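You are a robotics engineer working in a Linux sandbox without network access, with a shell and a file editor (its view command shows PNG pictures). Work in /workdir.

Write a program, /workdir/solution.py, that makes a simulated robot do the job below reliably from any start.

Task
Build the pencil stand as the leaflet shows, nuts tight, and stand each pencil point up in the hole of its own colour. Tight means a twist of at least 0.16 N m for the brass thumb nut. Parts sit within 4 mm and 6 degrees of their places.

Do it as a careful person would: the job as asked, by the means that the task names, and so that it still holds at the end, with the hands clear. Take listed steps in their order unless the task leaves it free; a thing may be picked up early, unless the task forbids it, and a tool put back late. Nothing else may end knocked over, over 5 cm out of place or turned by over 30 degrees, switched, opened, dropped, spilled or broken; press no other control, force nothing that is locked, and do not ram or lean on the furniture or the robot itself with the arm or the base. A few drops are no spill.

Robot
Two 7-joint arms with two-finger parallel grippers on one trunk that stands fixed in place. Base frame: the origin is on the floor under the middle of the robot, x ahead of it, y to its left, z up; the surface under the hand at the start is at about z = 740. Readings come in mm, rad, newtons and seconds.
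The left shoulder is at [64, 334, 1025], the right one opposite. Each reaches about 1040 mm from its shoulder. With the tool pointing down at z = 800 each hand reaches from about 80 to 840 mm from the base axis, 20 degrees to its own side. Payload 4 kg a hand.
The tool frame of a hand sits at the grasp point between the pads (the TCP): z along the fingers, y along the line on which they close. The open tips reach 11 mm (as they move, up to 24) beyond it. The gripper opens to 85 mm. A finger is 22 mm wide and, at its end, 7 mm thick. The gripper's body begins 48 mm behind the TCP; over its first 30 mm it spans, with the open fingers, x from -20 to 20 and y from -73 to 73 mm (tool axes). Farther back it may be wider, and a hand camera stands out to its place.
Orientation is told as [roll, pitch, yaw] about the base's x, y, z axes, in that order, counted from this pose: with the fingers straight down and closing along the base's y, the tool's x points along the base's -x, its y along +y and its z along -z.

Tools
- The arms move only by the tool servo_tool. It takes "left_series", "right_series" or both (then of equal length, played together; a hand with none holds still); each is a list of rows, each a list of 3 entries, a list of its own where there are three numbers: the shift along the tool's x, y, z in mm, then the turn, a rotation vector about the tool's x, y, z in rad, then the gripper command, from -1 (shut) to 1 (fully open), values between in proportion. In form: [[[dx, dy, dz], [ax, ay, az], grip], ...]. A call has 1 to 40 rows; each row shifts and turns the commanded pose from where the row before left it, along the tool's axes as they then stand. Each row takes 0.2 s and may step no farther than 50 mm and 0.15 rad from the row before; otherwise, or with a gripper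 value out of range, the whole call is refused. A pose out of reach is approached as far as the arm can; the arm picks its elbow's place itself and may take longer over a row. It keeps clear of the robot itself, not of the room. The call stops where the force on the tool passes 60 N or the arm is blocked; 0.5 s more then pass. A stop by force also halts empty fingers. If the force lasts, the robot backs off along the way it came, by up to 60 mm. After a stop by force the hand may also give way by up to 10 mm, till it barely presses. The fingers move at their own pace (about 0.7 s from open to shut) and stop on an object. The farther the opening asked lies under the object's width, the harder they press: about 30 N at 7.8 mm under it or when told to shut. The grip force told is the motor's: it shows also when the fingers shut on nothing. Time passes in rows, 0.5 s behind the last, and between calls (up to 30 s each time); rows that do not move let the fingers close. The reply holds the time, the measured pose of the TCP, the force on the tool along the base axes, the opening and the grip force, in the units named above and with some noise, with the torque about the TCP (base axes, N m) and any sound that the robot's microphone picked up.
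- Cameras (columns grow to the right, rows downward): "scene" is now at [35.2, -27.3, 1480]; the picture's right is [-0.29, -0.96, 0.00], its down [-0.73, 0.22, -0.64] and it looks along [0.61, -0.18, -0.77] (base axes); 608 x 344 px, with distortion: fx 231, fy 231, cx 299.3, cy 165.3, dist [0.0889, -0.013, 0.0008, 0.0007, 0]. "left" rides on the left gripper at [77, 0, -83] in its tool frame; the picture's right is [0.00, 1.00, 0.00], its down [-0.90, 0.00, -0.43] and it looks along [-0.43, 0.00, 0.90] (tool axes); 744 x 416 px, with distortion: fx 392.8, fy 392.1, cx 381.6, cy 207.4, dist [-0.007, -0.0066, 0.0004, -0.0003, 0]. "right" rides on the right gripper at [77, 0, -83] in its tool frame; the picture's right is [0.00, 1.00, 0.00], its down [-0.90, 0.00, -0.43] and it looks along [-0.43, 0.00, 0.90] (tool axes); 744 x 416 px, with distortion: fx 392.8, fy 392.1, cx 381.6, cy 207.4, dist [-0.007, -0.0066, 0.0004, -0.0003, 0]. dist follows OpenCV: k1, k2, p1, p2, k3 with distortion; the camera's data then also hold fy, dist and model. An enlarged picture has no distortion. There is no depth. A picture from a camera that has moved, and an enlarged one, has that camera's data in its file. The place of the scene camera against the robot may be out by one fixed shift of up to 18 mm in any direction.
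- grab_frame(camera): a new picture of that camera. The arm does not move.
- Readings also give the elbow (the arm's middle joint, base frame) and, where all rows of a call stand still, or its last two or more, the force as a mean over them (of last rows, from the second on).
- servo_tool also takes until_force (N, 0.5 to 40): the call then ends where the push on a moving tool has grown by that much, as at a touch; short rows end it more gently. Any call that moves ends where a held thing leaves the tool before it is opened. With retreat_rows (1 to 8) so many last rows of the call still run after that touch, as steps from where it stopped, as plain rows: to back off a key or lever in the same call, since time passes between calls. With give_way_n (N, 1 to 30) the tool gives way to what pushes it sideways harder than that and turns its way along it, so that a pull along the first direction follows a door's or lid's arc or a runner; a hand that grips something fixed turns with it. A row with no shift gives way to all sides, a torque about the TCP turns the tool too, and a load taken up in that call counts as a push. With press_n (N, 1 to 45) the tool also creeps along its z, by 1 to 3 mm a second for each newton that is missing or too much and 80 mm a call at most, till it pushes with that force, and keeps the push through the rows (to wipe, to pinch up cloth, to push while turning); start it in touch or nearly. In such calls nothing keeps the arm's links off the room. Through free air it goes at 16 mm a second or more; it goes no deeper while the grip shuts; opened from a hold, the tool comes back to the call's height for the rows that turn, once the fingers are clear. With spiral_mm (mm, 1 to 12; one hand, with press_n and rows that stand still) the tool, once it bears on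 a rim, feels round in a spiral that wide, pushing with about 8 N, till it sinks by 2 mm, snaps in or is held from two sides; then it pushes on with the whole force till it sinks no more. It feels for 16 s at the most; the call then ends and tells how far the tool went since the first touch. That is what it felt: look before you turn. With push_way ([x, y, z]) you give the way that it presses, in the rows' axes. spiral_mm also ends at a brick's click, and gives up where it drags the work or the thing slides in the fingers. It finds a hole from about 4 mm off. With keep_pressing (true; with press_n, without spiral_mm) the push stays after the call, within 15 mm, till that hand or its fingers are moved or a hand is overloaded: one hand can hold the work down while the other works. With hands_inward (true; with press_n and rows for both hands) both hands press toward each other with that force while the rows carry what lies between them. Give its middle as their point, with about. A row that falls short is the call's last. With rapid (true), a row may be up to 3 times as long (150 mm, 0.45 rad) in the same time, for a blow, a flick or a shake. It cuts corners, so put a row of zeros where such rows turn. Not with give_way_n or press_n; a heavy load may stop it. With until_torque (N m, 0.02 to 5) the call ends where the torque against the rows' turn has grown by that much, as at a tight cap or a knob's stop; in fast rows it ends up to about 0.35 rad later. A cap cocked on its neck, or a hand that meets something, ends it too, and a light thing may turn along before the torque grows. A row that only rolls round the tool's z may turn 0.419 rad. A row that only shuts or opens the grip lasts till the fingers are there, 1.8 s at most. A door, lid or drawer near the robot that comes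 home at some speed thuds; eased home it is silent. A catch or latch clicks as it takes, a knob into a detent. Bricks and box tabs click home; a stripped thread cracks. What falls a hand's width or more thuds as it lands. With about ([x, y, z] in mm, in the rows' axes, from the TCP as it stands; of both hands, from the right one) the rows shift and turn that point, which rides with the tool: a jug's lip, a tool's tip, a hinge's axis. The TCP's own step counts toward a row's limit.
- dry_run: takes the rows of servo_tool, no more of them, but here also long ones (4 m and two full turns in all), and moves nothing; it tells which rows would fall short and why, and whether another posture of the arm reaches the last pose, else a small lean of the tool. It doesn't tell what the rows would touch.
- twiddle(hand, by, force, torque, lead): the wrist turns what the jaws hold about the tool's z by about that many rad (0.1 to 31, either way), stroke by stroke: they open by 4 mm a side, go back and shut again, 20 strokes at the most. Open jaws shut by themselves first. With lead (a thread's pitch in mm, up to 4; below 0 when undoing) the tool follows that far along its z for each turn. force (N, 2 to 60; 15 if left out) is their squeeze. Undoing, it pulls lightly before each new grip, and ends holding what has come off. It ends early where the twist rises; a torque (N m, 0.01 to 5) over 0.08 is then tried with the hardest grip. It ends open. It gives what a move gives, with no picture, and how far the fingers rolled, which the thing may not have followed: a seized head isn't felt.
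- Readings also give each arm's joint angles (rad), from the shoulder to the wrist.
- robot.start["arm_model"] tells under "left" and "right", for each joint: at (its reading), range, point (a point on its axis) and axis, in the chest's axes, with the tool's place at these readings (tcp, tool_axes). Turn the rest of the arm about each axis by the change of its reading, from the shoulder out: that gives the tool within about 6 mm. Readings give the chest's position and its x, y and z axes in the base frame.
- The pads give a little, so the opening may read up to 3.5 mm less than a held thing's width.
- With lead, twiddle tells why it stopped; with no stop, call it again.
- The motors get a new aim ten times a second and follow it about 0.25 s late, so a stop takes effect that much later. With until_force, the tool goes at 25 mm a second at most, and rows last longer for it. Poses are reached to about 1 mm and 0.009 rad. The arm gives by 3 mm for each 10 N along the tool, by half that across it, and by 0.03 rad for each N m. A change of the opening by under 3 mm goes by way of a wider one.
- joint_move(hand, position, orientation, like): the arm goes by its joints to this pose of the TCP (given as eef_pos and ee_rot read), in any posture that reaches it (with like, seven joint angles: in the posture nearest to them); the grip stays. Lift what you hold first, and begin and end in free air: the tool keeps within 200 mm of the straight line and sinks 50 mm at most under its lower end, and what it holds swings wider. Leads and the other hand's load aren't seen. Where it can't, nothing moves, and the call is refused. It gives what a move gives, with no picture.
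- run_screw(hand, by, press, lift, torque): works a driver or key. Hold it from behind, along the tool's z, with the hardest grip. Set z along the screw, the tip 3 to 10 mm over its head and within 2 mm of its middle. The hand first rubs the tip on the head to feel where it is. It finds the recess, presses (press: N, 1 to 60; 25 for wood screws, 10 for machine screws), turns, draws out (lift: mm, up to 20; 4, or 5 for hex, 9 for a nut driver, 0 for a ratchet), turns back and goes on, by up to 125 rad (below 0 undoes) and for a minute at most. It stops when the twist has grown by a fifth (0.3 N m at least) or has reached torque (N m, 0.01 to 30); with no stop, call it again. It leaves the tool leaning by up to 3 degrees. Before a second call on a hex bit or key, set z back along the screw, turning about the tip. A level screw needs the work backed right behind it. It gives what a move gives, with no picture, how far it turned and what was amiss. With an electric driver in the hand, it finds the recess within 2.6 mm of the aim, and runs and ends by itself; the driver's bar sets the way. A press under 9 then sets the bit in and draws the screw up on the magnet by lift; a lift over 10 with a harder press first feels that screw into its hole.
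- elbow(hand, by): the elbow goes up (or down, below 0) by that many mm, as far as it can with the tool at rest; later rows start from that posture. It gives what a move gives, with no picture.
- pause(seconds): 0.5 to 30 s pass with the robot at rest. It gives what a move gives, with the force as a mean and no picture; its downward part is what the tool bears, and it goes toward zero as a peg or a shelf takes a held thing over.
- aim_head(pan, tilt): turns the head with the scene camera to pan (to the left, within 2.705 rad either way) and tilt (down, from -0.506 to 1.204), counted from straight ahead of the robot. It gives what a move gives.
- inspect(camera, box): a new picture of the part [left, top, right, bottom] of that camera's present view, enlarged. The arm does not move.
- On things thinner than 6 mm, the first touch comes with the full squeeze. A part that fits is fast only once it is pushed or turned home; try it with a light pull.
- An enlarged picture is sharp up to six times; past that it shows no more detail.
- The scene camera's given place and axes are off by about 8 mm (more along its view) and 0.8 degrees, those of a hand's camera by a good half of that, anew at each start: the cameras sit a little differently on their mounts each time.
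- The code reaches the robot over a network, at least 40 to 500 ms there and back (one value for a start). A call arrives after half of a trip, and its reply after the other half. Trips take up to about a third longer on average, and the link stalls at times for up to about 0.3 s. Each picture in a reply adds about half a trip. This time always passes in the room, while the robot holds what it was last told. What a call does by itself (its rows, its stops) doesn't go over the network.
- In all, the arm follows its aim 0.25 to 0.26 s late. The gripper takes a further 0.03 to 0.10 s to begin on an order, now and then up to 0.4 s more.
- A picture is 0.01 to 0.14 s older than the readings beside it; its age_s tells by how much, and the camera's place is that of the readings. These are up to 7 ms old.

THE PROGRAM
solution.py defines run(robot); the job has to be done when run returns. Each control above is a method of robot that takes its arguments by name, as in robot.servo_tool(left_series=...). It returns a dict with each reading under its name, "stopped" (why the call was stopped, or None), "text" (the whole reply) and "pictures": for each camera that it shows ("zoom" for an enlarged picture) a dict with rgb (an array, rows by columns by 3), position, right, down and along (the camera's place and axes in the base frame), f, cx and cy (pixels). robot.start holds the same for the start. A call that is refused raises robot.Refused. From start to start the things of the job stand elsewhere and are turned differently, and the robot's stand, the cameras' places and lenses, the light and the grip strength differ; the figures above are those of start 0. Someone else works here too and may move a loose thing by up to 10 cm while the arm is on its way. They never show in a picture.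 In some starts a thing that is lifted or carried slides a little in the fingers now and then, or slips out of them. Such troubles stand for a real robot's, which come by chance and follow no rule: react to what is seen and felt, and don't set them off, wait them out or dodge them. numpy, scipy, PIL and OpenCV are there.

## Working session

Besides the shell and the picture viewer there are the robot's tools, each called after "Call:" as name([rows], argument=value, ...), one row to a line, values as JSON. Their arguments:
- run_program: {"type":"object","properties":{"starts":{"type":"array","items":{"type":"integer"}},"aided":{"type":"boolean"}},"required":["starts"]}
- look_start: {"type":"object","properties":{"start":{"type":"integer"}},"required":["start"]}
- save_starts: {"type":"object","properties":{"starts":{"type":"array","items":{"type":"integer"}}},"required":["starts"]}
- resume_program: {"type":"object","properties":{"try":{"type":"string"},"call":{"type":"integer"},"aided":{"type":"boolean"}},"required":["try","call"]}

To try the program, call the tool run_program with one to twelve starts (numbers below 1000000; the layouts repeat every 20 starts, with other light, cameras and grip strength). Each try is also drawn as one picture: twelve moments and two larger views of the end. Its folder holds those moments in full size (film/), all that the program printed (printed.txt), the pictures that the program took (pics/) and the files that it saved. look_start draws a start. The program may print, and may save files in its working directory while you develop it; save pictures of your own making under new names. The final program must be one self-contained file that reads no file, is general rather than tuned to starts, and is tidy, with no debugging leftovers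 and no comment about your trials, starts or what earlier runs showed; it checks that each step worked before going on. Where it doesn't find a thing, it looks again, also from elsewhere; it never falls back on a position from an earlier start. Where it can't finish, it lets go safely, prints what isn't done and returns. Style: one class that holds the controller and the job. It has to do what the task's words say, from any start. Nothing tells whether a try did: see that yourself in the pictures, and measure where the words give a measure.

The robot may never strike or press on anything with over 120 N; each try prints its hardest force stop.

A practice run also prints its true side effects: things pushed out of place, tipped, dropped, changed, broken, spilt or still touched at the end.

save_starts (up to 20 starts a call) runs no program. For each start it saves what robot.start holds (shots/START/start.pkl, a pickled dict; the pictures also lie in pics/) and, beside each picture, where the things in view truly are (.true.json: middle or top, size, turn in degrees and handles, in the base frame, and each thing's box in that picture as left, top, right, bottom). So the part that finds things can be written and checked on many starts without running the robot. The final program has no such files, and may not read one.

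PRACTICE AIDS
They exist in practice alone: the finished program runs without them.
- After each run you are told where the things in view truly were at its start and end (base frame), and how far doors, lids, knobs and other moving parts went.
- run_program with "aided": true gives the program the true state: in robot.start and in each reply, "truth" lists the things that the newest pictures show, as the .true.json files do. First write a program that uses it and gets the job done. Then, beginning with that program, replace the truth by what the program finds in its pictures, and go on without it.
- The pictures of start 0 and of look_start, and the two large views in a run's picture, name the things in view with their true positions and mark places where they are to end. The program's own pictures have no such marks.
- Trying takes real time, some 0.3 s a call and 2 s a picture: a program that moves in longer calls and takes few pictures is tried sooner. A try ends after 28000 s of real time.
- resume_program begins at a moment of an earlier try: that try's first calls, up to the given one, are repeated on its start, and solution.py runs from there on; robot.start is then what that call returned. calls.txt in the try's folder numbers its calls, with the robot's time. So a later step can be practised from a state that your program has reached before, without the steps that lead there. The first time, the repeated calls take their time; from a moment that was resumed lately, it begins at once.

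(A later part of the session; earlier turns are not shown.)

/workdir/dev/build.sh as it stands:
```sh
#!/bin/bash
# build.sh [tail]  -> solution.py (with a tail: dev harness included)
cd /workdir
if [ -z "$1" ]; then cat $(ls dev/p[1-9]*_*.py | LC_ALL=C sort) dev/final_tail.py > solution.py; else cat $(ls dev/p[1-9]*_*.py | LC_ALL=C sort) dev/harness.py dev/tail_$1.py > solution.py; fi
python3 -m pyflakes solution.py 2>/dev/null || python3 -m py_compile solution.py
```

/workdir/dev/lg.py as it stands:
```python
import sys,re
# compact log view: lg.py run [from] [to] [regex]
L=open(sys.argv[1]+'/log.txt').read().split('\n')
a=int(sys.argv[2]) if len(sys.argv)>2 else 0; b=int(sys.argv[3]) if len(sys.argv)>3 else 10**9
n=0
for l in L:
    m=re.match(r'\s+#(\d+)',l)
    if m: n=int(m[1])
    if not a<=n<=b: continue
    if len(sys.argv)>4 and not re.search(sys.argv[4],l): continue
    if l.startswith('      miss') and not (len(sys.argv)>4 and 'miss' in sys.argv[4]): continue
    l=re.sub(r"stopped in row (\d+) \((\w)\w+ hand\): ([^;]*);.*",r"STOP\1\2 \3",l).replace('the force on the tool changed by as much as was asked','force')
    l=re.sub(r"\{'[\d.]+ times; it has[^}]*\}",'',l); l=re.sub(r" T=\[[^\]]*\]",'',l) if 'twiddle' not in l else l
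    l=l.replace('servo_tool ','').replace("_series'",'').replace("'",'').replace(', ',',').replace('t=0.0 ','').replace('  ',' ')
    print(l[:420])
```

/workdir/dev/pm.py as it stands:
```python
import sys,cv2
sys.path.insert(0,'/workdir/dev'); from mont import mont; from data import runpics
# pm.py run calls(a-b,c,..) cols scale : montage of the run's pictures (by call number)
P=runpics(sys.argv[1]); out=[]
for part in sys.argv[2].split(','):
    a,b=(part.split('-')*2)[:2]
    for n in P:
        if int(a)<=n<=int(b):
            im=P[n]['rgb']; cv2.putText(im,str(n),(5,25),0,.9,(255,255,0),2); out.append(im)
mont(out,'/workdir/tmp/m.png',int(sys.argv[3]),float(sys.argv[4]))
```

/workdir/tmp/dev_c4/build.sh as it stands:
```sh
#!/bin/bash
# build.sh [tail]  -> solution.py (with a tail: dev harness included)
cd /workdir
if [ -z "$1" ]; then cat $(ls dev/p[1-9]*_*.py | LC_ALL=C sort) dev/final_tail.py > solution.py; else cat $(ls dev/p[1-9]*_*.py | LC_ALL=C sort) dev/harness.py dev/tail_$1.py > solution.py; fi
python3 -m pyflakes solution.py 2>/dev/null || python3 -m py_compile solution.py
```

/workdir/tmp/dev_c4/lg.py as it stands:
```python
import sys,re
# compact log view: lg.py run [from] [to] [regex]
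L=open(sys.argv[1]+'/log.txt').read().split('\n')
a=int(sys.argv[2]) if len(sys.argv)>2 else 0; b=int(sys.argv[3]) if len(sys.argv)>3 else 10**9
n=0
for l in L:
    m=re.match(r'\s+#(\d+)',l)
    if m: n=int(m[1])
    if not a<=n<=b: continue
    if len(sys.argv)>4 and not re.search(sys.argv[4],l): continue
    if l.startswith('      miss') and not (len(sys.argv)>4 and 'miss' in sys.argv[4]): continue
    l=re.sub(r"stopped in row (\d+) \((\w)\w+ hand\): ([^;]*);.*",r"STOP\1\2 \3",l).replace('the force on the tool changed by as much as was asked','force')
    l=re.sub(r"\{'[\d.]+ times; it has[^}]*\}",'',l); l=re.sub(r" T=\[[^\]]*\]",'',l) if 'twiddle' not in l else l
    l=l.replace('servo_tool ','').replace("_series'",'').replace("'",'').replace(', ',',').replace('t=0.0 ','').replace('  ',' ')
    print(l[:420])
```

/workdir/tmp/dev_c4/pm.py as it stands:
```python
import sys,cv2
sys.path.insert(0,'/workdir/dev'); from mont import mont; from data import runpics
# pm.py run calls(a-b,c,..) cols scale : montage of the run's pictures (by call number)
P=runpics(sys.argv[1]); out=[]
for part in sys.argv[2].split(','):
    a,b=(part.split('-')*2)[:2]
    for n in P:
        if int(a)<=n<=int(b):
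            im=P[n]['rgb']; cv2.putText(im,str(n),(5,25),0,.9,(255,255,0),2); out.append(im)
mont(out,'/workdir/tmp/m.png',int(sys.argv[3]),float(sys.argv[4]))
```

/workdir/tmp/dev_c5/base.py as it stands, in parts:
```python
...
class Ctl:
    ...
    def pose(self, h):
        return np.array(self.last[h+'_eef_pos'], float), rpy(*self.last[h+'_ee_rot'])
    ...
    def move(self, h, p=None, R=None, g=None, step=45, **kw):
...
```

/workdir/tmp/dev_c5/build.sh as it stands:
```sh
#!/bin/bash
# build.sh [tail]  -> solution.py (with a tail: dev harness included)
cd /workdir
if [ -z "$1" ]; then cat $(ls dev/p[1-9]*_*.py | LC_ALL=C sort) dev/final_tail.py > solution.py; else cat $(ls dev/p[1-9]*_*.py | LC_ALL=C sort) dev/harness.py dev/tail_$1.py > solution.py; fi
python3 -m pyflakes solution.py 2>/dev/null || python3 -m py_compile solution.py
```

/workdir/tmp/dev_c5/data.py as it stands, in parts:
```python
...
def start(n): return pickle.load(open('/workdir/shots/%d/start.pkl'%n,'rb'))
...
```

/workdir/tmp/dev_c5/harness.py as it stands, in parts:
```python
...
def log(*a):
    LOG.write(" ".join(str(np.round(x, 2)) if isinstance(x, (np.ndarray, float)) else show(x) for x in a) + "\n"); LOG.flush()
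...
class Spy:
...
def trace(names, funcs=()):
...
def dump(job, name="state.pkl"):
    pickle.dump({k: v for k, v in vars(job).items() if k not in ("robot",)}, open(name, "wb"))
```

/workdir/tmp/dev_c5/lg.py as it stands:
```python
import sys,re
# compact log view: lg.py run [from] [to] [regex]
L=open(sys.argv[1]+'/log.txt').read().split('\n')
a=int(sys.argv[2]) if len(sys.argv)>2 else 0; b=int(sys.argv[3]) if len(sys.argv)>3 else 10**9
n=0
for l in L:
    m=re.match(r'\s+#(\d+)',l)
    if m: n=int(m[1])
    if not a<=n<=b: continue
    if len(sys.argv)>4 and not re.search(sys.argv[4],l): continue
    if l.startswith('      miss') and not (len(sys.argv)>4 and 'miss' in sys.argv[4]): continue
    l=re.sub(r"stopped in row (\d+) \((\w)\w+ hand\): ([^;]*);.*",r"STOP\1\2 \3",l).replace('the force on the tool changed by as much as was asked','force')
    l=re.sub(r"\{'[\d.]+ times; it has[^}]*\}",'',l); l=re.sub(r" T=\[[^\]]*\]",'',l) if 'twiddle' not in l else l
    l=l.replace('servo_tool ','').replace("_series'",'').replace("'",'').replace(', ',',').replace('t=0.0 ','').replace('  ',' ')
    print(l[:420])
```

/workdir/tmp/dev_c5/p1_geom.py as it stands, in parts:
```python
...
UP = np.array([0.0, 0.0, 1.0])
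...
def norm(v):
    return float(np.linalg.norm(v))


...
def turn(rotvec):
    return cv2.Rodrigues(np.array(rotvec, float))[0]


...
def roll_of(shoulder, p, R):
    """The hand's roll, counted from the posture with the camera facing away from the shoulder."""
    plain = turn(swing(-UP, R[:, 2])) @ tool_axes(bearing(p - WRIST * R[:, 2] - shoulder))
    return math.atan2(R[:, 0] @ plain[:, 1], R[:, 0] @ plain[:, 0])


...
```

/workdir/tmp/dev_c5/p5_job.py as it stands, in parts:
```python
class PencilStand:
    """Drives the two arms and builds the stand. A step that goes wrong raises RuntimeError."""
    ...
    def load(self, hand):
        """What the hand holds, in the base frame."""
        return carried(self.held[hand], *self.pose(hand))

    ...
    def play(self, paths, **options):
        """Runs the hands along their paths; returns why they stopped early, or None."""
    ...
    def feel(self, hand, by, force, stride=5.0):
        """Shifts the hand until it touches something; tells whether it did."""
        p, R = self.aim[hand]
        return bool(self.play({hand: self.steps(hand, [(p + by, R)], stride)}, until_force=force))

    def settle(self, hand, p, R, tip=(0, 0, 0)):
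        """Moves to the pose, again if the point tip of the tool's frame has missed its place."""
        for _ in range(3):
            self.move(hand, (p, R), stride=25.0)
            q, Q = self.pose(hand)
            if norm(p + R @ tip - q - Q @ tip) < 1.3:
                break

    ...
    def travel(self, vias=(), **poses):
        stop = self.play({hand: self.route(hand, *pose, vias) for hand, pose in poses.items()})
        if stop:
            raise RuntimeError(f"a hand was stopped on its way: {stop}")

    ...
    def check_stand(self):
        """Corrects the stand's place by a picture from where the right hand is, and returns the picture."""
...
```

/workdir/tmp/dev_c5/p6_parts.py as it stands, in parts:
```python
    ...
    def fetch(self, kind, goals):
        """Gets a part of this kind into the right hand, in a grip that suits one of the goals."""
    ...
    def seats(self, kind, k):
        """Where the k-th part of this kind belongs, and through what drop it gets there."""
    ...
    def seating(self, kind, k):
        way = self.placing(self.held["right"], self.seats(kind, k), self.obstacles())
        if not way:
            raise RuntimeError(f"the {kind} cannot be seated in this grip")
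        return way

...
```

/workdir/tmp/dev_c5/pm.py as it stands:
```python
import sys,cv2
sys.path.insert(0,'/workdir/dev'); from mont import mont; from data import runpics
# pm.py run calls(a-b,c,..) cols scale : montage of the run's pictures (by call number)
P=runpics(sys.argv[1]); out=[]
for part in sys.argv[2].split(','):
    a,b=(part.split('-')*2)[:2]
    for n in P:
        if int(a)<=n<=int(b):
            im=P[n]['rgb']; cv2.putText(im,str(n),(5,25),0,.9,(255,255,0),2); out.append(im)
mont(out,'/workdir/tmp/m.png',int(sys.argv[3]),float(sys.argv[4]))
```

View /workdir/tmp/m.png

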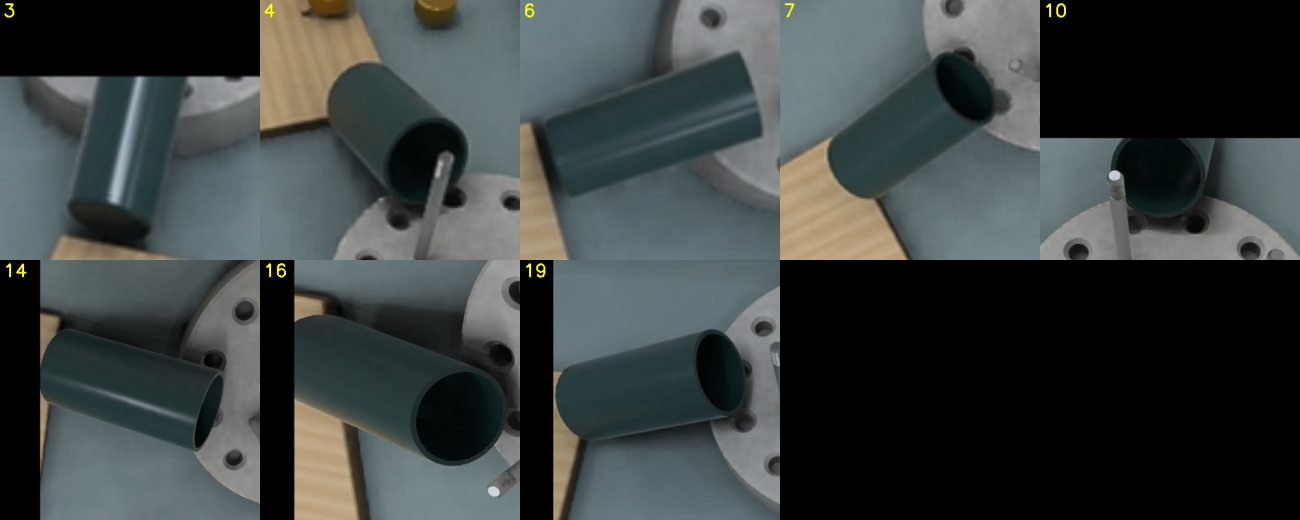

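```bash
cd /workdir; python3 dev/lg.py runs/018_start34 1 24 | grep -v "inspect\|^[<>]" | sed -e 's/F=[^j]*j=/j=/g' | cut -c1-330; for s in 24 37 39; do echo; python3 dev/lg.py runs/018_start$s | grep -v "inspect\|^[<>]" | sed -e 's/F=[^j]*j=/j=/g' | cut -c1-300 | tail -6; done; grep "joints allow\|out of reach" runs/018_start34/calls.txt | head -3; python3 - <<'EOF'
import pickle
s=pickle.load(open('shots/0/start.pkl','rb'))
for h in ('left','right'):
    m=s['arm_model'][h]
    for k in m: print(h,k,m[k])
print([k for k in s]); print(s['text'][-900:])
EOF
```

```text
 #1 t=5.4 {left: 14,right: 14} left p=[431.1,200.6,1080.6] j=[1.1,0.3,1.0,1.5,-0.2,1.4,0.2] right p=[439.1,-330.2,1079.8] j=[2.4,-0.2,2.3,1.6,0.2,1.4,-0.1] 
 #2 t=8.9 {left: 13,right: 13} left p=[503.2,275.6,1008.3] j=[-0.5,0.4,-0.1,1.8,-0.9,1.2,2.2] right p=[501.5,-414.9,1009.9] j=[1.7,-1.3,1.4,1.6,0.5,1.3,1.1] 
 #5 t=14.4 {left: 14,right: 14} left p=[558.7,85.5,1073.6] j=[1.2,0.3,0.8,1.6,-0.2,0.8,-0.0] right p=[563.7,-191.5,1076.2] j=[2.9,-0.3,2.3,1.6,0.7,1.1,-1.4] 
 #8 t=18.3 {left: 12} left p=[418.7,520.3,1081.0] j=[0.4,0.2,1.2,1.7,-0.5,1.3,1.3] 
 #9 t=23.2 {right: 18} right p=[529.1,-287.3,884.3] j=[2.3,-1.6,1.3,1.5,0.9,1.6,1.2] 
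 #11 t=28.9 {right: 18} right p=[484.4,-146.0,885.5] j=[3.1,-1.2,1.6,1.7,1.3,1.9,-2.7] {right hand out of reach,approached as far as the arm can: row 16 (row 16: joint 1 at its end (1 is at the shoulder); short by 12.0 mm and 0.087 rad)}
! calibrate a hand was stopped on its way: right hand out of reach,approached as far as the arm can
! attempt a hand was stopped on its way: right hand out of reach,approached as far as the arm can
 #12 t=29.7 {left: 1} left p=[419.8,520.0,1079.9] j=[0.4,0.2,1.2,1.7,-0.5,1.3,1.3] 
 #13 t=32.3 {left: 12,right: 12} left p=[426.8,292.7,1076.9] j=[1.0,0.1,1.1,1.7,-0.1,1.3,0.4] right p=[483.1,-149.4,1039.3] j=[3.1,-0.9,1.5,1.4,1.2,2.0,-2.4] {right hand out of reach,approached as far as the arm can: row 5 (row 5: joint 1,6 at its end (1 is at the shoulder); short by 39.0 mm and 0.0 rad)}
! calibrate a hand was stopped on its way: right hand out of reach,approached as far as the arm can
! attempt a hand was stopped on its way: right hand out of reach,approached as far as the arm can
 #14 t=35.2 {left: 7} left p=[420.9,515.5,1080.7] j=[0.3,0.2,1.1,1.7,-0.4,1.3,1.2] 
 #15 t=37.8 {left: 8,right: 8} left p=[425.6,338.7,1082.3] j=[0.8,0.1,0.9,1.7,-0.1,1.3,0.5] right p=[483.0,-151.5,1080.2] j=[3.1,-0.8,1.6,1.3,1.1,2.1,-1.7] {right hand out of reach,approached as far as the arm can: row 4 (row 4: joint 1,6 at its end (1 is at the shoulder); short by 3.0 mm and 0.07 rad)}
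! calibrate a hand was stopped on its way: right hand out of reach,approached as far as the arm can
! attempt a hand was stopped on its way: right hand out of reach,approached as far as the arm can
 #16 t=40.5 {left: 6} left p=[417.3,518.4,1080.7] j=[0.3,0.2,1.2,1.7,-0.4,1.3,1.3] 
 #17 t=43.4 {left: 7,right: 7} left p=[429.7,198.6,1081.2] j=[1.0,0.2,0.8,1.5,-0.2,1.4,0.1] right p=[441.1,-329.6,1079.3] j=[2.3,-1.0,1.1,1.6,0.9,1.9,-1.0] 
 #18 t=47.9 {left: 13,right: 13} left p=[501.3,274.0,1010.0] j=[-0.6,0.4,-0.2,1.8,-0.9,1.2,2.2] right p=[503.6,-411.9,1010.4] j=[1.9,-1.7,0.9,1.6,0.9,1.6,0.7] 
 #21 t=53.0 {left: 14,right: 14} left p=[561.0,87.0,1072.6] j=[1.1,0.3,0.7,1.6,-0.2,0.8,-0.1] right p=[562.1,-193.8,1076.6] j=[2.7,-0.5,1.8,1.6,0.9,1.2,-1.6] 
 #24 t=56.8 {left: 12} left p=[418.3,518.6,1078.9] j=[0.3,0.2,1.1,1.7,-0.4,1.3,1.3] 

 #653 t=1709.0 {left: 9} left p=[369.0,-278.7,1101.1] j=[0.8,0.6,-0.2,2.0,0.4,-1.1,-0.1] 
 #654 t=1716.3 joint_move {hand: left,position: [420.0,520.0,1080.0],orientation: [-2.220446049250313e-16,0.2617993877991496,2.7925268031909276],like: [-0.5,0.3,0,1.6,0,1.1,0]} left p=[420.0,519.9,1080.2] j=[-1.0,0.1,-0.4,1.6,-0.2,1.2,1.0] 
 #655 t=1719.5 {right: 12} right p=[507.6,-401.3,950.8] j=[-1.2,1.0,-0.7,1.6,-0.6,1.3,2.3] 
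 #657 t=1726.3 {right: 33} right p=[506.4,-401.2,950.5] j=[-0.4,1.0,0.7,1.6,-1.3,2.1,-3.1] {right hand out of reach,approached as far as the arm can: row 16 (row 16: joint 6,7 at its end (1 is at the shoulder); short by 1.0 mm and 0.384 rad)}
 #658 t=1727.1 {right: 15} right p=[505.1,-400.9,955.4] j=[-0.4,1.0,0.7,1.6,-1.3,2.1,-3.1] {right hand out of reach,approached as far as the arm can: row 1 (row 1: joint 6,7 at its end (1 is at the shoulder); short by 39.0 mm and 0.0 rad)}


! attempt the ring is not where it was
 #168 t=376.6 {left: 1} left p=[418.5,518.7,1079.1] j=[-0.6,0.1,0.1,1.7,-0.2,1.2,1.1] 
 #169 t=382.8 {right: 17} right p=[523.5,-379.0,950.0] j=[-1.3,1.4,-1.3,1.6,0.0,1.1,1.7] 
 #171 t=390.2 {right: 31} right p=[522.6,-379.8,949.4] j=[-0.3,1.0,0.7,1.6,-1.3,2.1,-3.1] {right hand out of reach,approached as far as the arm can: row 16 (row 16: joint 6,7 at its end (1 is at the shoulder); short by 1.0 mm and 0.384 rad)}
 #172 t=391.0 {right: 15} right p=[521.1,-379.3,954.1] j=[-0.3,1.0,0.7,1.6,-1.3,2.1,-3.1] {right hand out of reach,approached as far as the arm can: row 1 (row 1: joint 6,7 at its end (1 is at the shoulder); short by 38.0 mm and 0.0 rad)}


 #654 t=1769.5 {left: 9} left p=[368.0,-325.6,1100.1] j=[0.8,0.7,-0.3,1.9,0.3,-1.0,-0.0] 
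 #655 t=1776.7 joint_move {hand: left,position: [420.0,520.0,1080.0],orientation: [-2.220446049250313e-16,0.2617993877991496,2.7925268031909276],like: [-0.5,0.3,0,1.6,0,1.1,0]} left p=[419.7,520.4,1079.6] j=[-1.1,0.1,-0.5,1.6,-0.2,1.2,1.0] 
 #656 t=1780.1 {right: 12} right p=[492.6,-436.3,948.5] j=[-1.3,1.1,-0.9,1.6,-0.5,1.2,2.2] 
 #658 t=1787.4 {right: 31} right p=[491.6,-435.6,947.2] j=[-0.5,1.0,0.7,1.7,-1.3,2.0,-3.1] {right hand out of reach,approached as far as the arm can: row 16 (row 16: joint 6,7 at its end (1 is at the shoulder); short by 1.0 mm and 0.349 rad)}
 #659 t=1788.3 {right: 15} right p=[490.9,-435.2,952.3] j=[-0.5,1.0,0.7,1.7,-1.3,2.1,-3.1] {right hand out of reach,approached as far as the arm can: row 1 (row 1: joint 6,7 at its end (1 is at the shoulder); short by 40.0 mm and 0.0 rad)}

left at [0.7367, 0.35308, -0.07418, 1.46259, 0.02688, 1.3254, 2.32809]
left range [[-3.05433, 3.05433], [-2.19911, 2.19911], [-3.05433, 3.05433], [0.03491, 2.53073], [-3.05433, 3.05433], [-2.04204, 2.04204], [-3.05433, 3.05433]]
left point [[60.0, 330.0, -128.4], [63.6, 334.0, 0.0], [121.8, 289.8, 197.4], [171.1, 236.5, 395.0], [305.5, 85.3, 344.8], [376.1, 10.5, 319.2], [376.2, 10.2, 151.8]]
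left axis [[0.0, 0.0, -1.0], [0.6719, 0.7407, 0.0], [0.2561, -0.2323, 0.9383], [0.7215, 0.6919, -0.0256], [0.6672, -0.7047, -0.2414], [0.7263, 0.6874, 0.0005], [0.0014, -0.0008, -1.0]]
left slides [False, False, False, False, False, False, False]
left tcp [376.4, 10.1, 9.7]
left tool_axes [[-1.0, -0.0006, -0.0014], [-0.0006, 1.0, -0.0008], [0.0014, -0.0008, -1.0]]
right at [0.20577, 0.4098, 0.91874, 1.36101, -0.32254, 1.52489, -2.4555]
right range [[-3.05433, 3.05433], [-2.19911, 2.19911], [-3.05433, 3.05433], [0.03491, 2.53073], [-3.05433, 3.05433], [-2.04204, 2.04204], [-3.05433, 3.05433]]
right point [[60.0, -330.0, -128.4], [61.1, -335.3, 0.0], [144.4, -324.4, 193.0], [230.2, -302.5, 383.9], [395.1, -429.7, 372.4], [477.1, -496.6, 367.6], [477.3, -496.5, 200.2]]
right axis [[0.0, 0.0, 1.0], [-0.2043, 0.9789, 0.0], [-0.39, -0.0814, -0.9172], [0.5897, 0.743, -0.3166], [-0.773, 0.6328, 0.0454], [0.6335, 0.7738, 0.0], [-0.0003, 0.0003, 1.0]]
right slides [False, False, False, False, False, False, False]
right tcp [477.3, -496.5, 58.1]
right tool_axes [[-1.0, -0.0001, -0.0003], [-0.0001, 1.0, -0.0003], [0.0003, -0.0003, -1.0]]
['stopped', 'text', 'time', 'left_eef_pos', 'left_ee_rot', 'left_contact_force', 'left_torque', 'left_grip_width', 'left_finger_force', 'left_joint angles', 'left_elbow', 'right_eef_pos', 'right_ee_rot', 'right_contact_force', 'right_torque', 'right_grip_width', 'right_finger_force', 'right_joint angles', 'right_elbow', 'chest position', 'chest axes', 'head pan, tilt', 'pictures', 'arm_model']
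time: 0.0
left_eef_pos: [376.2, 10.2, 1034.6]
left_ee_rot: [0.0, -0.002, 0.0]
left_contact_force: [-0.1, 0.0, 0.4]
left_torque: [-0.03, -0.07, -0.01]
left_grip_width: 85.1
left_finger_force: 0.1
left_joint angles: [0.737, 0.353, -0.075, 1.463, 0.026, 1.325, 2.328]
left_elbow: [171.3, 239.9, 1421.2]
right_eef_pos: [477.3, -496.6, 1083.0]
right_ee_rot: [0.0, 0.0, 0.0]
right_contact_force: [0.0, 0.5, -0.2]
right_torque: [0.03, 0.03, 0.01]
right_grip_width: 85.3
right_finger_force: 0.1
right_joint angles: [0.206, 0.41, 0.918, 1.361, -0.323, 1.525, -2.456]
right_elbow: [229.8, -302.6, 1410.8]
chest position: [-0.0, -0.0, 1024.9]
chest axes: [[1.0, 0.0, 0.0], [0.0, 1.0, 0.0], [0.0, 0.0, 1.0]]
head pan, tilt: [-0.29, 0.874]
```

```bash
cd /workdir; python3 dev/lg.py runs/018_start33 104 134 'EXAM|HELD|SEEN|set_down|LOAD|until' | cut -c1-200;  python3 dev/lg.py runs/018_start27 140 168 'EXAM|HELD|SEEN|set_down|LOAD|until|TWIDDLE' | cut -c1-200; grep -h GAUGE runs/018_start*/log.txt | awk '{print}' | python3 -c "
import sys,re,numpy as np
A=[]
for l in sys.stdin:
    a=re.findall(r'\[([^\]]*)\]',l); A.append([float(l.split()[1])]+[float(x) for x in a[0].split()])
A=np.array(A); print(len(A), np.percentile(A,[0,5,50,95,100],axis=0).round(1)); print(A[np.linalg.norm(A[:,1:],axis=1)>2.5])"; python3 - <<'EOF'
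import pickle,numpy as np
for n in range(20):
    s=pickle.load(open('shots/%d/start.pkl'%n,'rb')); print(n,np.round(s['left_joint angles'],1).tolist(),np.round(s['right_joint angles'],1).tolist(),np.round(s['right_eef_pos']))
EOF
```

```text
EXAMINED <nut [ 647.4 -183.1 753.6] [-0.097 -0.483 0.87 ] 0.65> 0.54 743.53 [0.91,0.79]
SEEN <nut [ 648.7 -183.  750.9] [-0.097 -0.483 0.87 ] 0.65> 0.68 [1.33 0.13 0. ]
 #112 t=228.9 {until_force: 6,right: 6} right p=[646.6,-186.6,772.5] F=[-0.3,-0.4,-0.1] w=34.9 ff=0.0 j=[0.0,0.9,-0.2,1.3,-0.1,0.8,1.3] 
HELD <nut [-1.5 0. 22.1] [-0.253 -0.  -0.968] 0.65>
> set_down [[<nut [410. 60. 749.] [0. 0. 1.] 0>]] 
 #117 t=236.3 {until_force: 3,right: 9} right p=[414.4,62.7,770.1] F=[0.7,0.3,0.7] w=23.2 ff=37.6 j=[0.9,1.0,0.1,1.2,-0.1,1.2,0.0] {stopped: "STOP6r force
< set_down <nut [410. 60. 749.] [0. 0. 1.] 0>
EXAMINED <nut [411.6 59.6 749.6] [0. 0. 1.] 0> 0.82 740.63 [0.51,1.00]
SEEN <nut [411.9 59. 749.9] [0. 0. 1.] 0> 0.73 [ 0.28 -0.54 -0. ]
 #129 t=258.5 {until_force: 6,right: 6} right p=[408.5,61.5,769.8] F=[-0.2,-0.9,0.8] w=34.9 ff=0.1 j=[1.0,0.8,0.3,1.6,-0.4,0.8,0.4] 
HELD <nut [-0.1 0. 20. ] [-0.002 0.003 -1.  ] 0>
LOAD 0.99 <nut [-0.1 1.3 22.9] [-0.012 -0.008 -1.  ] 0> <nut [-0.1 0. 20. ] [-0.002 0.003 -1.  ] 0>
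 #141 t=301.4 {until_force: 6,right: 6} right p=[558.3,-100.8,773.3] F=[-0.1,0.0,-0.2] w=34.8 ff=0.1 j=[0.2,0.9,-0.3,1.4,0.0,0.9,1.4] 
HELD <nut [ 0.1 0. 20.2] [-0.2  -0.001 -0.98 ] 0.71>
> set_down [[<nut [410. 60. 749.] [0. 0. 1.] 0>]] 
 #146 t=308.2 {until_force: 3,right: 9} right p=[411.7,63.3,775.1] F=[-0.3,-1.0,0.5] w=23.9 ff=44.5 j=[1.2,1.0,0.7,1.3,-0.6,1.2,0.5] {stopped: "STOP5r force
< set_down <nut [410. 60. 749.] [0. 0. 1.] 0>
EXAMINED <nut [406.  53.1 750.2] [0. 0. 1.] 0> 0.83 741.25 [1.00,1.00]
SEEN <nut [406.2 52.3 750.2] [0. 0. 1.] 0> 0.89 [ 0.27 -0.83 0. ]
 #156 t=329.0 {until_force: 6,right: 6} right p=[405.4,51.5,772.0] F=[-0.5,-0.6,-0.1] w=35.8 ff=0.1 j=[1.1,0.8,0.5,1.6,-0.5,0.8,0.3] 
HELD <nut [ 1.3 0. 21.9] [ 0.   0.002 -1.  ] 0>
LOAD 0.91 <nut [ 1.9 1.3 21.6] [-0.007 -0.  -1.  ] 0> <nut [ 1.3 0. 21.9] [ 0.   0.002 -1.  ] 0>
 #162 t=337.4 {until_force: 7,right: 6} right p=[596.7,-184.9,862.1] F=[0.9,2.8,0.5] w=24.2 ff=45.8 j=[0.6,0.8,0.6,1.4,-0.5,1.1,0.4] {stopped: "STOP6r force
TWIDDLE 16.06 -3.99
TWIDDLE 31.76 -3.49
TWIDDLE 37.38 -5.8
74 [[ 0.8 -3.3  0.  -2.8]
 [ 0.9 -1.4  0.  -2.1]
 [ 1.  -0.3  0.  -0.9]
 [ 1.   0.9  0.   1.9]
 [ 1.   1.1  0.   3.4]]
[[ 1.   -1.32  0.    2.37]
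 [ 1.   -1.24  0.    2.68]
 [ 1.   -0.68  0.   -2.49]
 [ 1.   -1.43  0.    3.36]
 [ 1.   -2.66  0.   -0.63]
 [ 1.    0.14  0.   -2.78]
 [ 1.    0.52  0.   -2.68]
 [ 1.   -3.33  0.   -1.13]
 [ 1.   -1.6   0.    2.1 ]]
0 [0.7, 0.4, -0.1, 1.5, 0.0, 1.3, 2.3] [0.2, 0.4, 0.9, 1.4, -0.3, 1.5, -2.5] [ 477. -497. 1083.]
1 [0.9, 0.4, 0.1, 1.3, -0.0, 1.4, 2.3] [-0.2, 0.5, 0.5, 1.4, -0.2, 1.4, -2.4] [ 477. -581. 1028.]
2 [0.8, 0.3, -0.0, 1.6, 0.0, 1.2, 2.4] [-0.1, 0.4, 0.7, 1.5, -0.2, 1.4, -2.4] [ 458. -547. 1039.]
3 [0.6, 0.4, -0.3, 1.5, 0.1, 1.3, 2.2] [0.4, 0.2, 0.8, 1.5, -0.1, 1.5, -2.7] [ 427. -430. 1096.]
4 [0.9, 0.4, 0.1, 1.3, -0.1, 1.4, 2.3] [-0.0, 0.4, 0.6, 1.6, -0.2, 1.2, -2.4] [ 448. -533.  985.]
5 [0.8, 0.4, -0.1, 1.5, 0.1, 1.3, 2.3] [0.2, 0.3, 0.9, 1.5, -0.2, 1.4, -2.5] [ 442. -504. 1065.]
6 [0.7, 0.3, -0.1, 1.6, 0.0, 1.2, 2.4] [0.2, 0.4, 0.8, 1.5, -0.3, 1.3, -2.5] [ 484. -491. 1022.]
7 [0.8, 0.4, -0.1, 1.5, 0.0, 1.3, 2.3] [-0.2, 0.5, 0.5, 1.4, -0.2, 1.3, -2.4] [ 483. -577. 1014.]
8 [0.9, 0.4, 0.1, 1.5, -0.1, 1.3, 2.4] [-0.1, 0.5, 0.7, 1.3, -0.3, 1.4, -2.4] [ 501. -562. 1039.]
9 [0.7, 0.3, -0.1, 1.5, 0.0, 1.3, 2.4] [0.4, 0.3, 0.9, 1.6, -0.2, 1.4, -2.6] [ 444. -442. 1053.]
10 [0.9, 0.4, 0.1, 1.4, -0.1, 1.4, 2.4] [0.1, 0.5, 0.7, 1.5, -0.3, 1.3, -2.5] [ 504. -507.  992.]
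11 [0.6, 0.5, -0.3, 1.4, 0.1, 1.3, 2.2] [0.1, 0.3, 0.7, 1.5, -0.2, 1.4, -2.5] [ 448. -507. 1074.]
12 [0.7, 0.8, 0.1, 0.6, -0.0, 1.8, 2.5] [0.0, 0.4, 0.7, 1.4, -0.2, 1.4, -2.5] [ 459. -525. 1056.]
13 [0.9, 0.4, 0.1, 1.4, -0.0, 1.3, 2.3] [-0.4, 0.5, 0.4, 1.2, -0.2, 1.5, -2.3] [ 457. -630. 1059.]
14 [0.6, 0.5, -0.3, 1.5, 0.1, 1.2, 2.2] [-0.0, 0.6, 0.6, 1.3, -0.3, 1.3, -2.5] [ 535. -529.  989.]
15 [0.8, 0.4, 0.0, 1.5, -0.0, 1.2, 2.3] [0.8, 0.5, 1.4, 1.7, -0.6, 1.4, -2.4] [ 462. -388. 1016.]
16 [0.7, 0.4, -0.1, 1.4, 0.0, 1.4, 2.3] [0.5, 0.3, 1.0, 1.6, -0.3, 1.4, -2.6] [ 438. -446. 1061.]
17 [0.5, 0.4, -0.4, 1.5, 0.2, 1.3, 2.2] [-0.0, 0.6, 0.8, 1.3, -0.4, 1.4, -2.4] [ 517. -547. 1025.]
18 [0.8, 0.4, -0.0, 1.3, 0.0, 1.5, 2.3] [0.7, 0.5, 1.4, 1.7, -0.5, 1.4, -2.3] [ 442. -417. 1009.]
19 [0.7, 0.5, -0.3, 1.4, 0.2, 1.3, 2.1] [-0.1, 0.2, 0.6, 1.6, -0.1, 1.4, -2.5] [ 379. -532. 1061.]
```

```bash
cd /workdir; python3 dev/pm.py runs/018_start33 104-196 5 0.36; python3 dev/lg.py runs/018_start33 164 200 'EXAM|HELD|SEEN|^\[<|^! at' | cut -c1-300
```

```text
[<cup [ 443.8 -163.4 779.2] [ 0.02 -0.022 1.  ] 0.5>,<nut [ 692.8 -302.7 834.4] [ 0.029 -0.107 0.994] 0.81>,<nut [ 666.5 -307.1 773.2] [ 0.199 -0.024 0.98 ] 0.4>]
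! attempt the nut is not where it was
[<cup [ 446. -166.6 783.6] [0.004 0.009 1.  ] 0.65>,<nut [465.2 -45.3 750.7] [ 0.051 -0.039 0.998] 0.64>,<nut [ 686. -297.8 846.2] [-0.121 0.105 0.987] 0.46>]
EXAMINED <nut [ 687.9 -296.6 845.3] [-0.094 0.068 0.993] 0.46> 0.43 834.98 [0.36,0.97]
SEEN <nut [ 689.4 -295.8 845.3] [-0.094 0.068 0.993] 0.46> 0.5 [ 1.56 0.76 -0. ]
! attempt the fingers did not close on the nut
```

View /workdir/tmp/m.png

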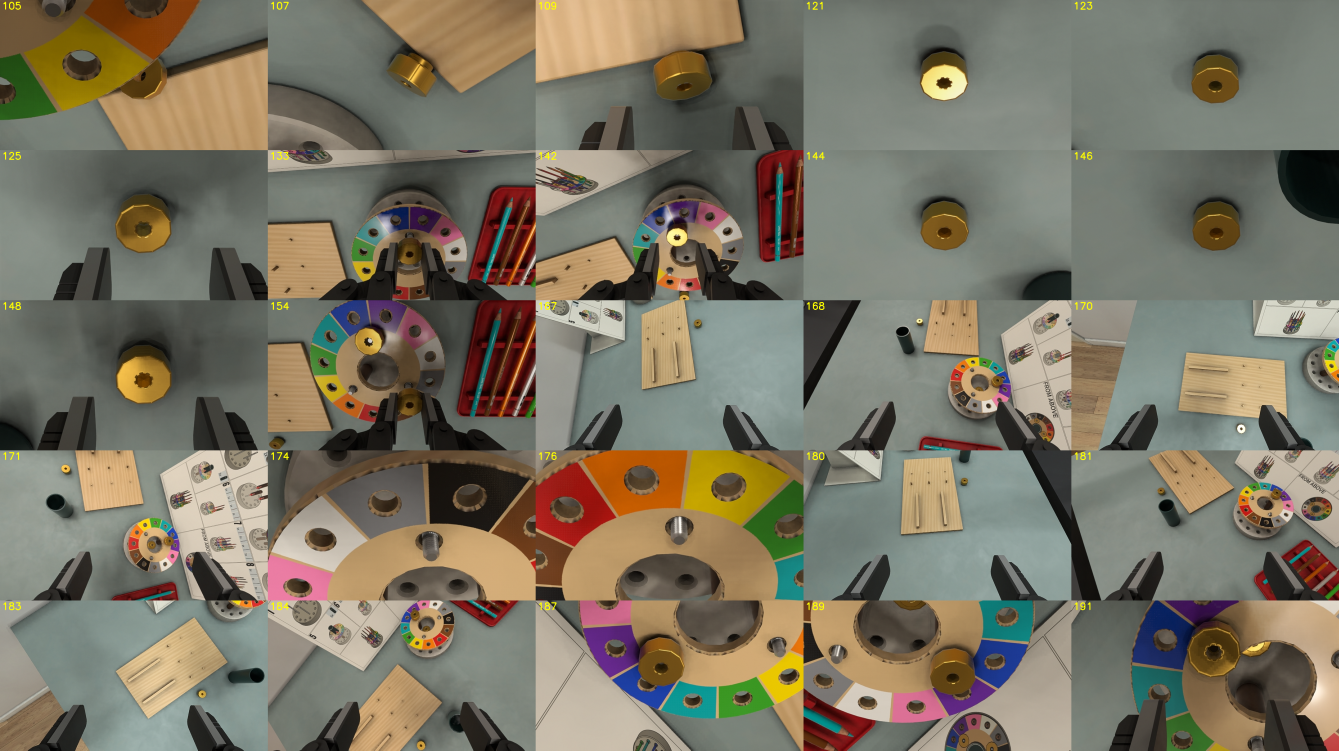

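```bash
cd /workdir; ls runs/018_start23/state_* runs/018_start37/state_* runs/018_start21/state_* runs/018_start27/state_* | tr '\n' ' '; head -5 runs/018_start23/calls.txt | cut -c1-200; grep -n "^13[4-6]\b\|^ *13[4-6]\b" runs/018_start23/calls.txt | cut -c1-200
cat > dev/tail_nut.py <<'EOF'

trace(["examine", "pick", "set_down"])
def restored(robot, run, call):
    job = PencilStand.__new__(PencilStand)
    vars(job).update(pickle.load(open("/workdir/runs/%s/state_%d.pkl" % (run, call), "rb")))
    job.robot = Spy(robot); job.now = robot.start
    return job
def run(robot):
    self = restored(robot, "018_start23", 92 + 3)
    try:
        kind, k = "nut", 0
        self.fetch(kind, self.seats(kind, k))
        p, R, goal = self.seating(kind, k)
        self.travel(right=(p + 20 * UP, R))
        self.check_stand()
        p, R, goal = self.seating(kind, k)
        R = R @ turn([0, 0, -1.6 - roll_of(self.shoulder["right"], p, R)])
        p = goal.at - R @ self.held["right"].at
        off = lambda: self.load("right").at - goal.at
        for nudge, n, opts in [((0, 0), 8, {}), ((0, 0), 4, {}), ((1.5, 0), 8, {}), ((-1.5, 0), 8, {}), ((0, 1.5), 8, {}), ((0, -1.5), 8, {}),
                               ((0, 0), 8, dict(give_way_n=2)), ((1.5, 0), 8, dict(give_way_n=2)), ((-1.5, 0), 8, dict(give_way_n=2)),
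                               ((0, 1.5), 8, dict(give_way_n=2)), ((0, -1.5), 8, dict(give_way_n=2))]:
            log("TRY", nudge, n, opts)
            self.settle("right", p + np.r_[nudge, 12], R); log("ABOVE", off())
            self.feel("right", -10 * UP, 4, 1.5); log("TOUCH", off())
            q, Q = self.aim["right"]
            self.play({"right": [(q, Q @ turn([0, 0, 0.4 * k])) for k in range(0, n + 1)]}, press_n=5, **opts); log("ROLLED", off(), self.pose("right")[1][:, 2])
            a = self.feel("right", 4 * UP, 3, 0.8); log("PULL", a, off())
            b = self.feel("right", 4 * UP, 3, 0.8); log("PULL", b, off())
            if b:
                q, Q = self.aim["right"]
                self.play({"right": [(q + 0.06 * k * UP, Q @ turn([0, 0, -0.0 * k])) for k in range(1, 2)]})
                q, Q = self.aim["right"]
                self.play({"right": [(q, Q @ turn([0, 0, -0.4 * k])) for k in range(1, n + 2)]}); log("BACK", off())
                for _ in range(3):
                    c = self.feel("right", 5 * UP, 4, 0.8); log("PULL", c, off())
                    if not c: break
                    q, Q = self.aim["right"]
                    self.play({"right": [(q, Q @ turn([0, 0, -0.25]))]})
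                else: break
            self.move("right", (p + 20 * UP, R))
            self.check_stand()
            goal = self.seats(kind, k)[0]; p = goal.at - R @ self.held["right"].at
    except Exception:
        print(traceback.format_exc()); log(traceback.format_exc())
    dump(self)
EOF
```

```text
runs/018_start21/state_112.pkl runs/018_start21/state_178.pkl runs/018_start21/state_22.pkl runs/018_start21/state_41.pkl runs/018_start21/state_61.pkl runs/018_start23/state_114.pkl runs/018_start23/state_135.pkl runs/018_start23/state_189.pkl runs/018_start23/state_208.pkl runs/018_start23/state_22.pkl runs/018_start23/state_266.pkl runs/018_start23/state_320.pkl runs/018_start23/state_347.pkl runs/018_start23/state_373.pkl runs/018_start23/state_40.pkl runs/018_start23/state_415.pkl runs/018_start23/state_443.pkl runs/018_start23/state_469.pkl runs/018_start23/state_495.pkl runs/018_start23/state_527.pkl runs/018_start23/state_553.pkl runs/018_start23/state_59.pkl runs/018_start23/state_590.pkl runs/018_start23/state_620.pkl runs/018_start23/state_77.pkl runs/018_start23/state_95.pkl runs/018_start27/state_112.pkl runs/018_start27/state_132.pkl runs/018_start27/state_167.pkl runs/018_start27/state_189.pkl runs/018_start27/state_22.pkl runs/018_start27/state_225.pkl runs/018_start27/state_246.pkl runs/018_start27/state_303.pkl runs/018_start27/state_374.pkl runs/018_start27/state_401.pkl runs/018_start27/state_42.pkl runs/018_start27/state_427.pkl runs/018_start27/state_478.pkl runs/018_start27/state_506.pkl runs/018_start27/state_550.pkl runs/018_start27/state_576.pkl runs/018_start27/state_617.pkl runs/018_start27/state_643.pkl runs/018_start27/state_672.pkl runs/018_start27/state_700.pkl runs/018_start27/state_93.pkl runs/018_start37/state_167.pkl runs/018_start37/state_22.pkl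 runs/018_start37/state_42.pkl runs/018_start37/state_61.pkl runs/018_start37/state_80.pkl 1 4.3 s servo_tool
2 7.9 s servo_tool
3 8.0 s inspect
4 8.1 s inspect
5 13.0 s servo_tool
134:134 590.3 s servo_tool
135:135 590.4 s inspect
136:136 593.5 s servo_tool
```

```bash
cd /workdir; cp solution.py tmp/solution_018.py; dev/build.sh nut
```

```text
(no output)
```

Call:
resume_program(try="018_start23", call=95)

```text
start 23: the program ran to its end; ended at 430 s after 110 calls; force stops 0; side effects: stand nut1 is still touched; picture: runs/019_start23/film.png
truly, at the start (base frame, mm): stone stand base middle [507.0, -204.0, 786.0], turned -177.0 degrees; walnut spacer middle [715.0, 102.0, 765.0], turned -39.0 degrees; walnut spacer middle [717.0, -19.0, 765.0], turned 72.0 degrees; walnut spacer middle [552.0, 34.0, 773.0], turned 19.0 degrees; colour wheel ring middle [589.0, 154.0, 764.0], turned -19.0 degrees; teal brush cup middle [636.0, -140.0, 782.0], turned -97.0 degrees; signal red pencil middle [596.0, -495.0, 760.0], turned 179.0 degrees; bright orange pencil middle [600.0, -370.0, 760.0], turned 179.0 degrees; canary yellow pencil middle [599.0, -570.0, 760.0], turned -1.0 degrees; meadow green pencil middle [597.0, -420.0, 760.0], turned 179.0 degrees; lake teal pencil middle [600.0, -320.0, 760.0], turned 179.0 degrees; true blue pencil middle [599.0, -520.0, 760.0], turned -1.0 degrees; royal purple pencil middle [597.0, -445.0, 760.0], turned 179.0 degrees; lotus pink pencil middle [596.0, -595.0, 760.0], turned 179.0 degrees; chalk white pencil middle [601.0, -395.0, 760.0], turned 179.0 degrees; mist grey pencil middle [595.0, -545.0, 760.0], turned 179.0 degrees
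truly, at the end (base frame, mm): stone stand base middle [508.0, -205.0, 786.0], turned -177.0 degrees; walnut spacer middle [497.0, -171.0, 791.0], turned -41.0 degrees; walnut spacer middle [484.0, -231.0, 791.0], turned 58.0 degrees; walnut spacer middle [543.0, -212.0, 791.0], turned -9.0 degrees; colour wheel ring middle [509.0, -205.0, 820.0], turned 63.0 degrees; teal brush cup middle [636.0, -140.0, 782.0], turned -97.0 degrees; signal red pencil middle [596.0, -495.0, 760.0], turned 179.0 degrees; bright orange pencil middle [600.0, -370.0, 760.0], turned 179.0 degrees; canary yellow pencil middle [599.0, -570.0, 760.0], turned -1.0 degrees; meadow green pencil middle [597.0, -420.0, 760.0], turned 179.0 degrees; lake teal pencil middle [600.0, -320.0, 760.0], turned 179.0 degrees; true blue pencil middle [599.0, -520.0, 760.0], turned -1.0 degrees; royal purple pencil middle [597.0, -445.0, 760.0], turned 179.0 degrees; lotus pink pencil middle [596.0, -595.0, 760.0], turned 179.0 degrees; chalk white pencil middle [601.0, -395.0, 760.0], turned 179.0 degrees; mist grey pencil middle [595.0, -545.0, 760.0], turned 179.0 degrees
```

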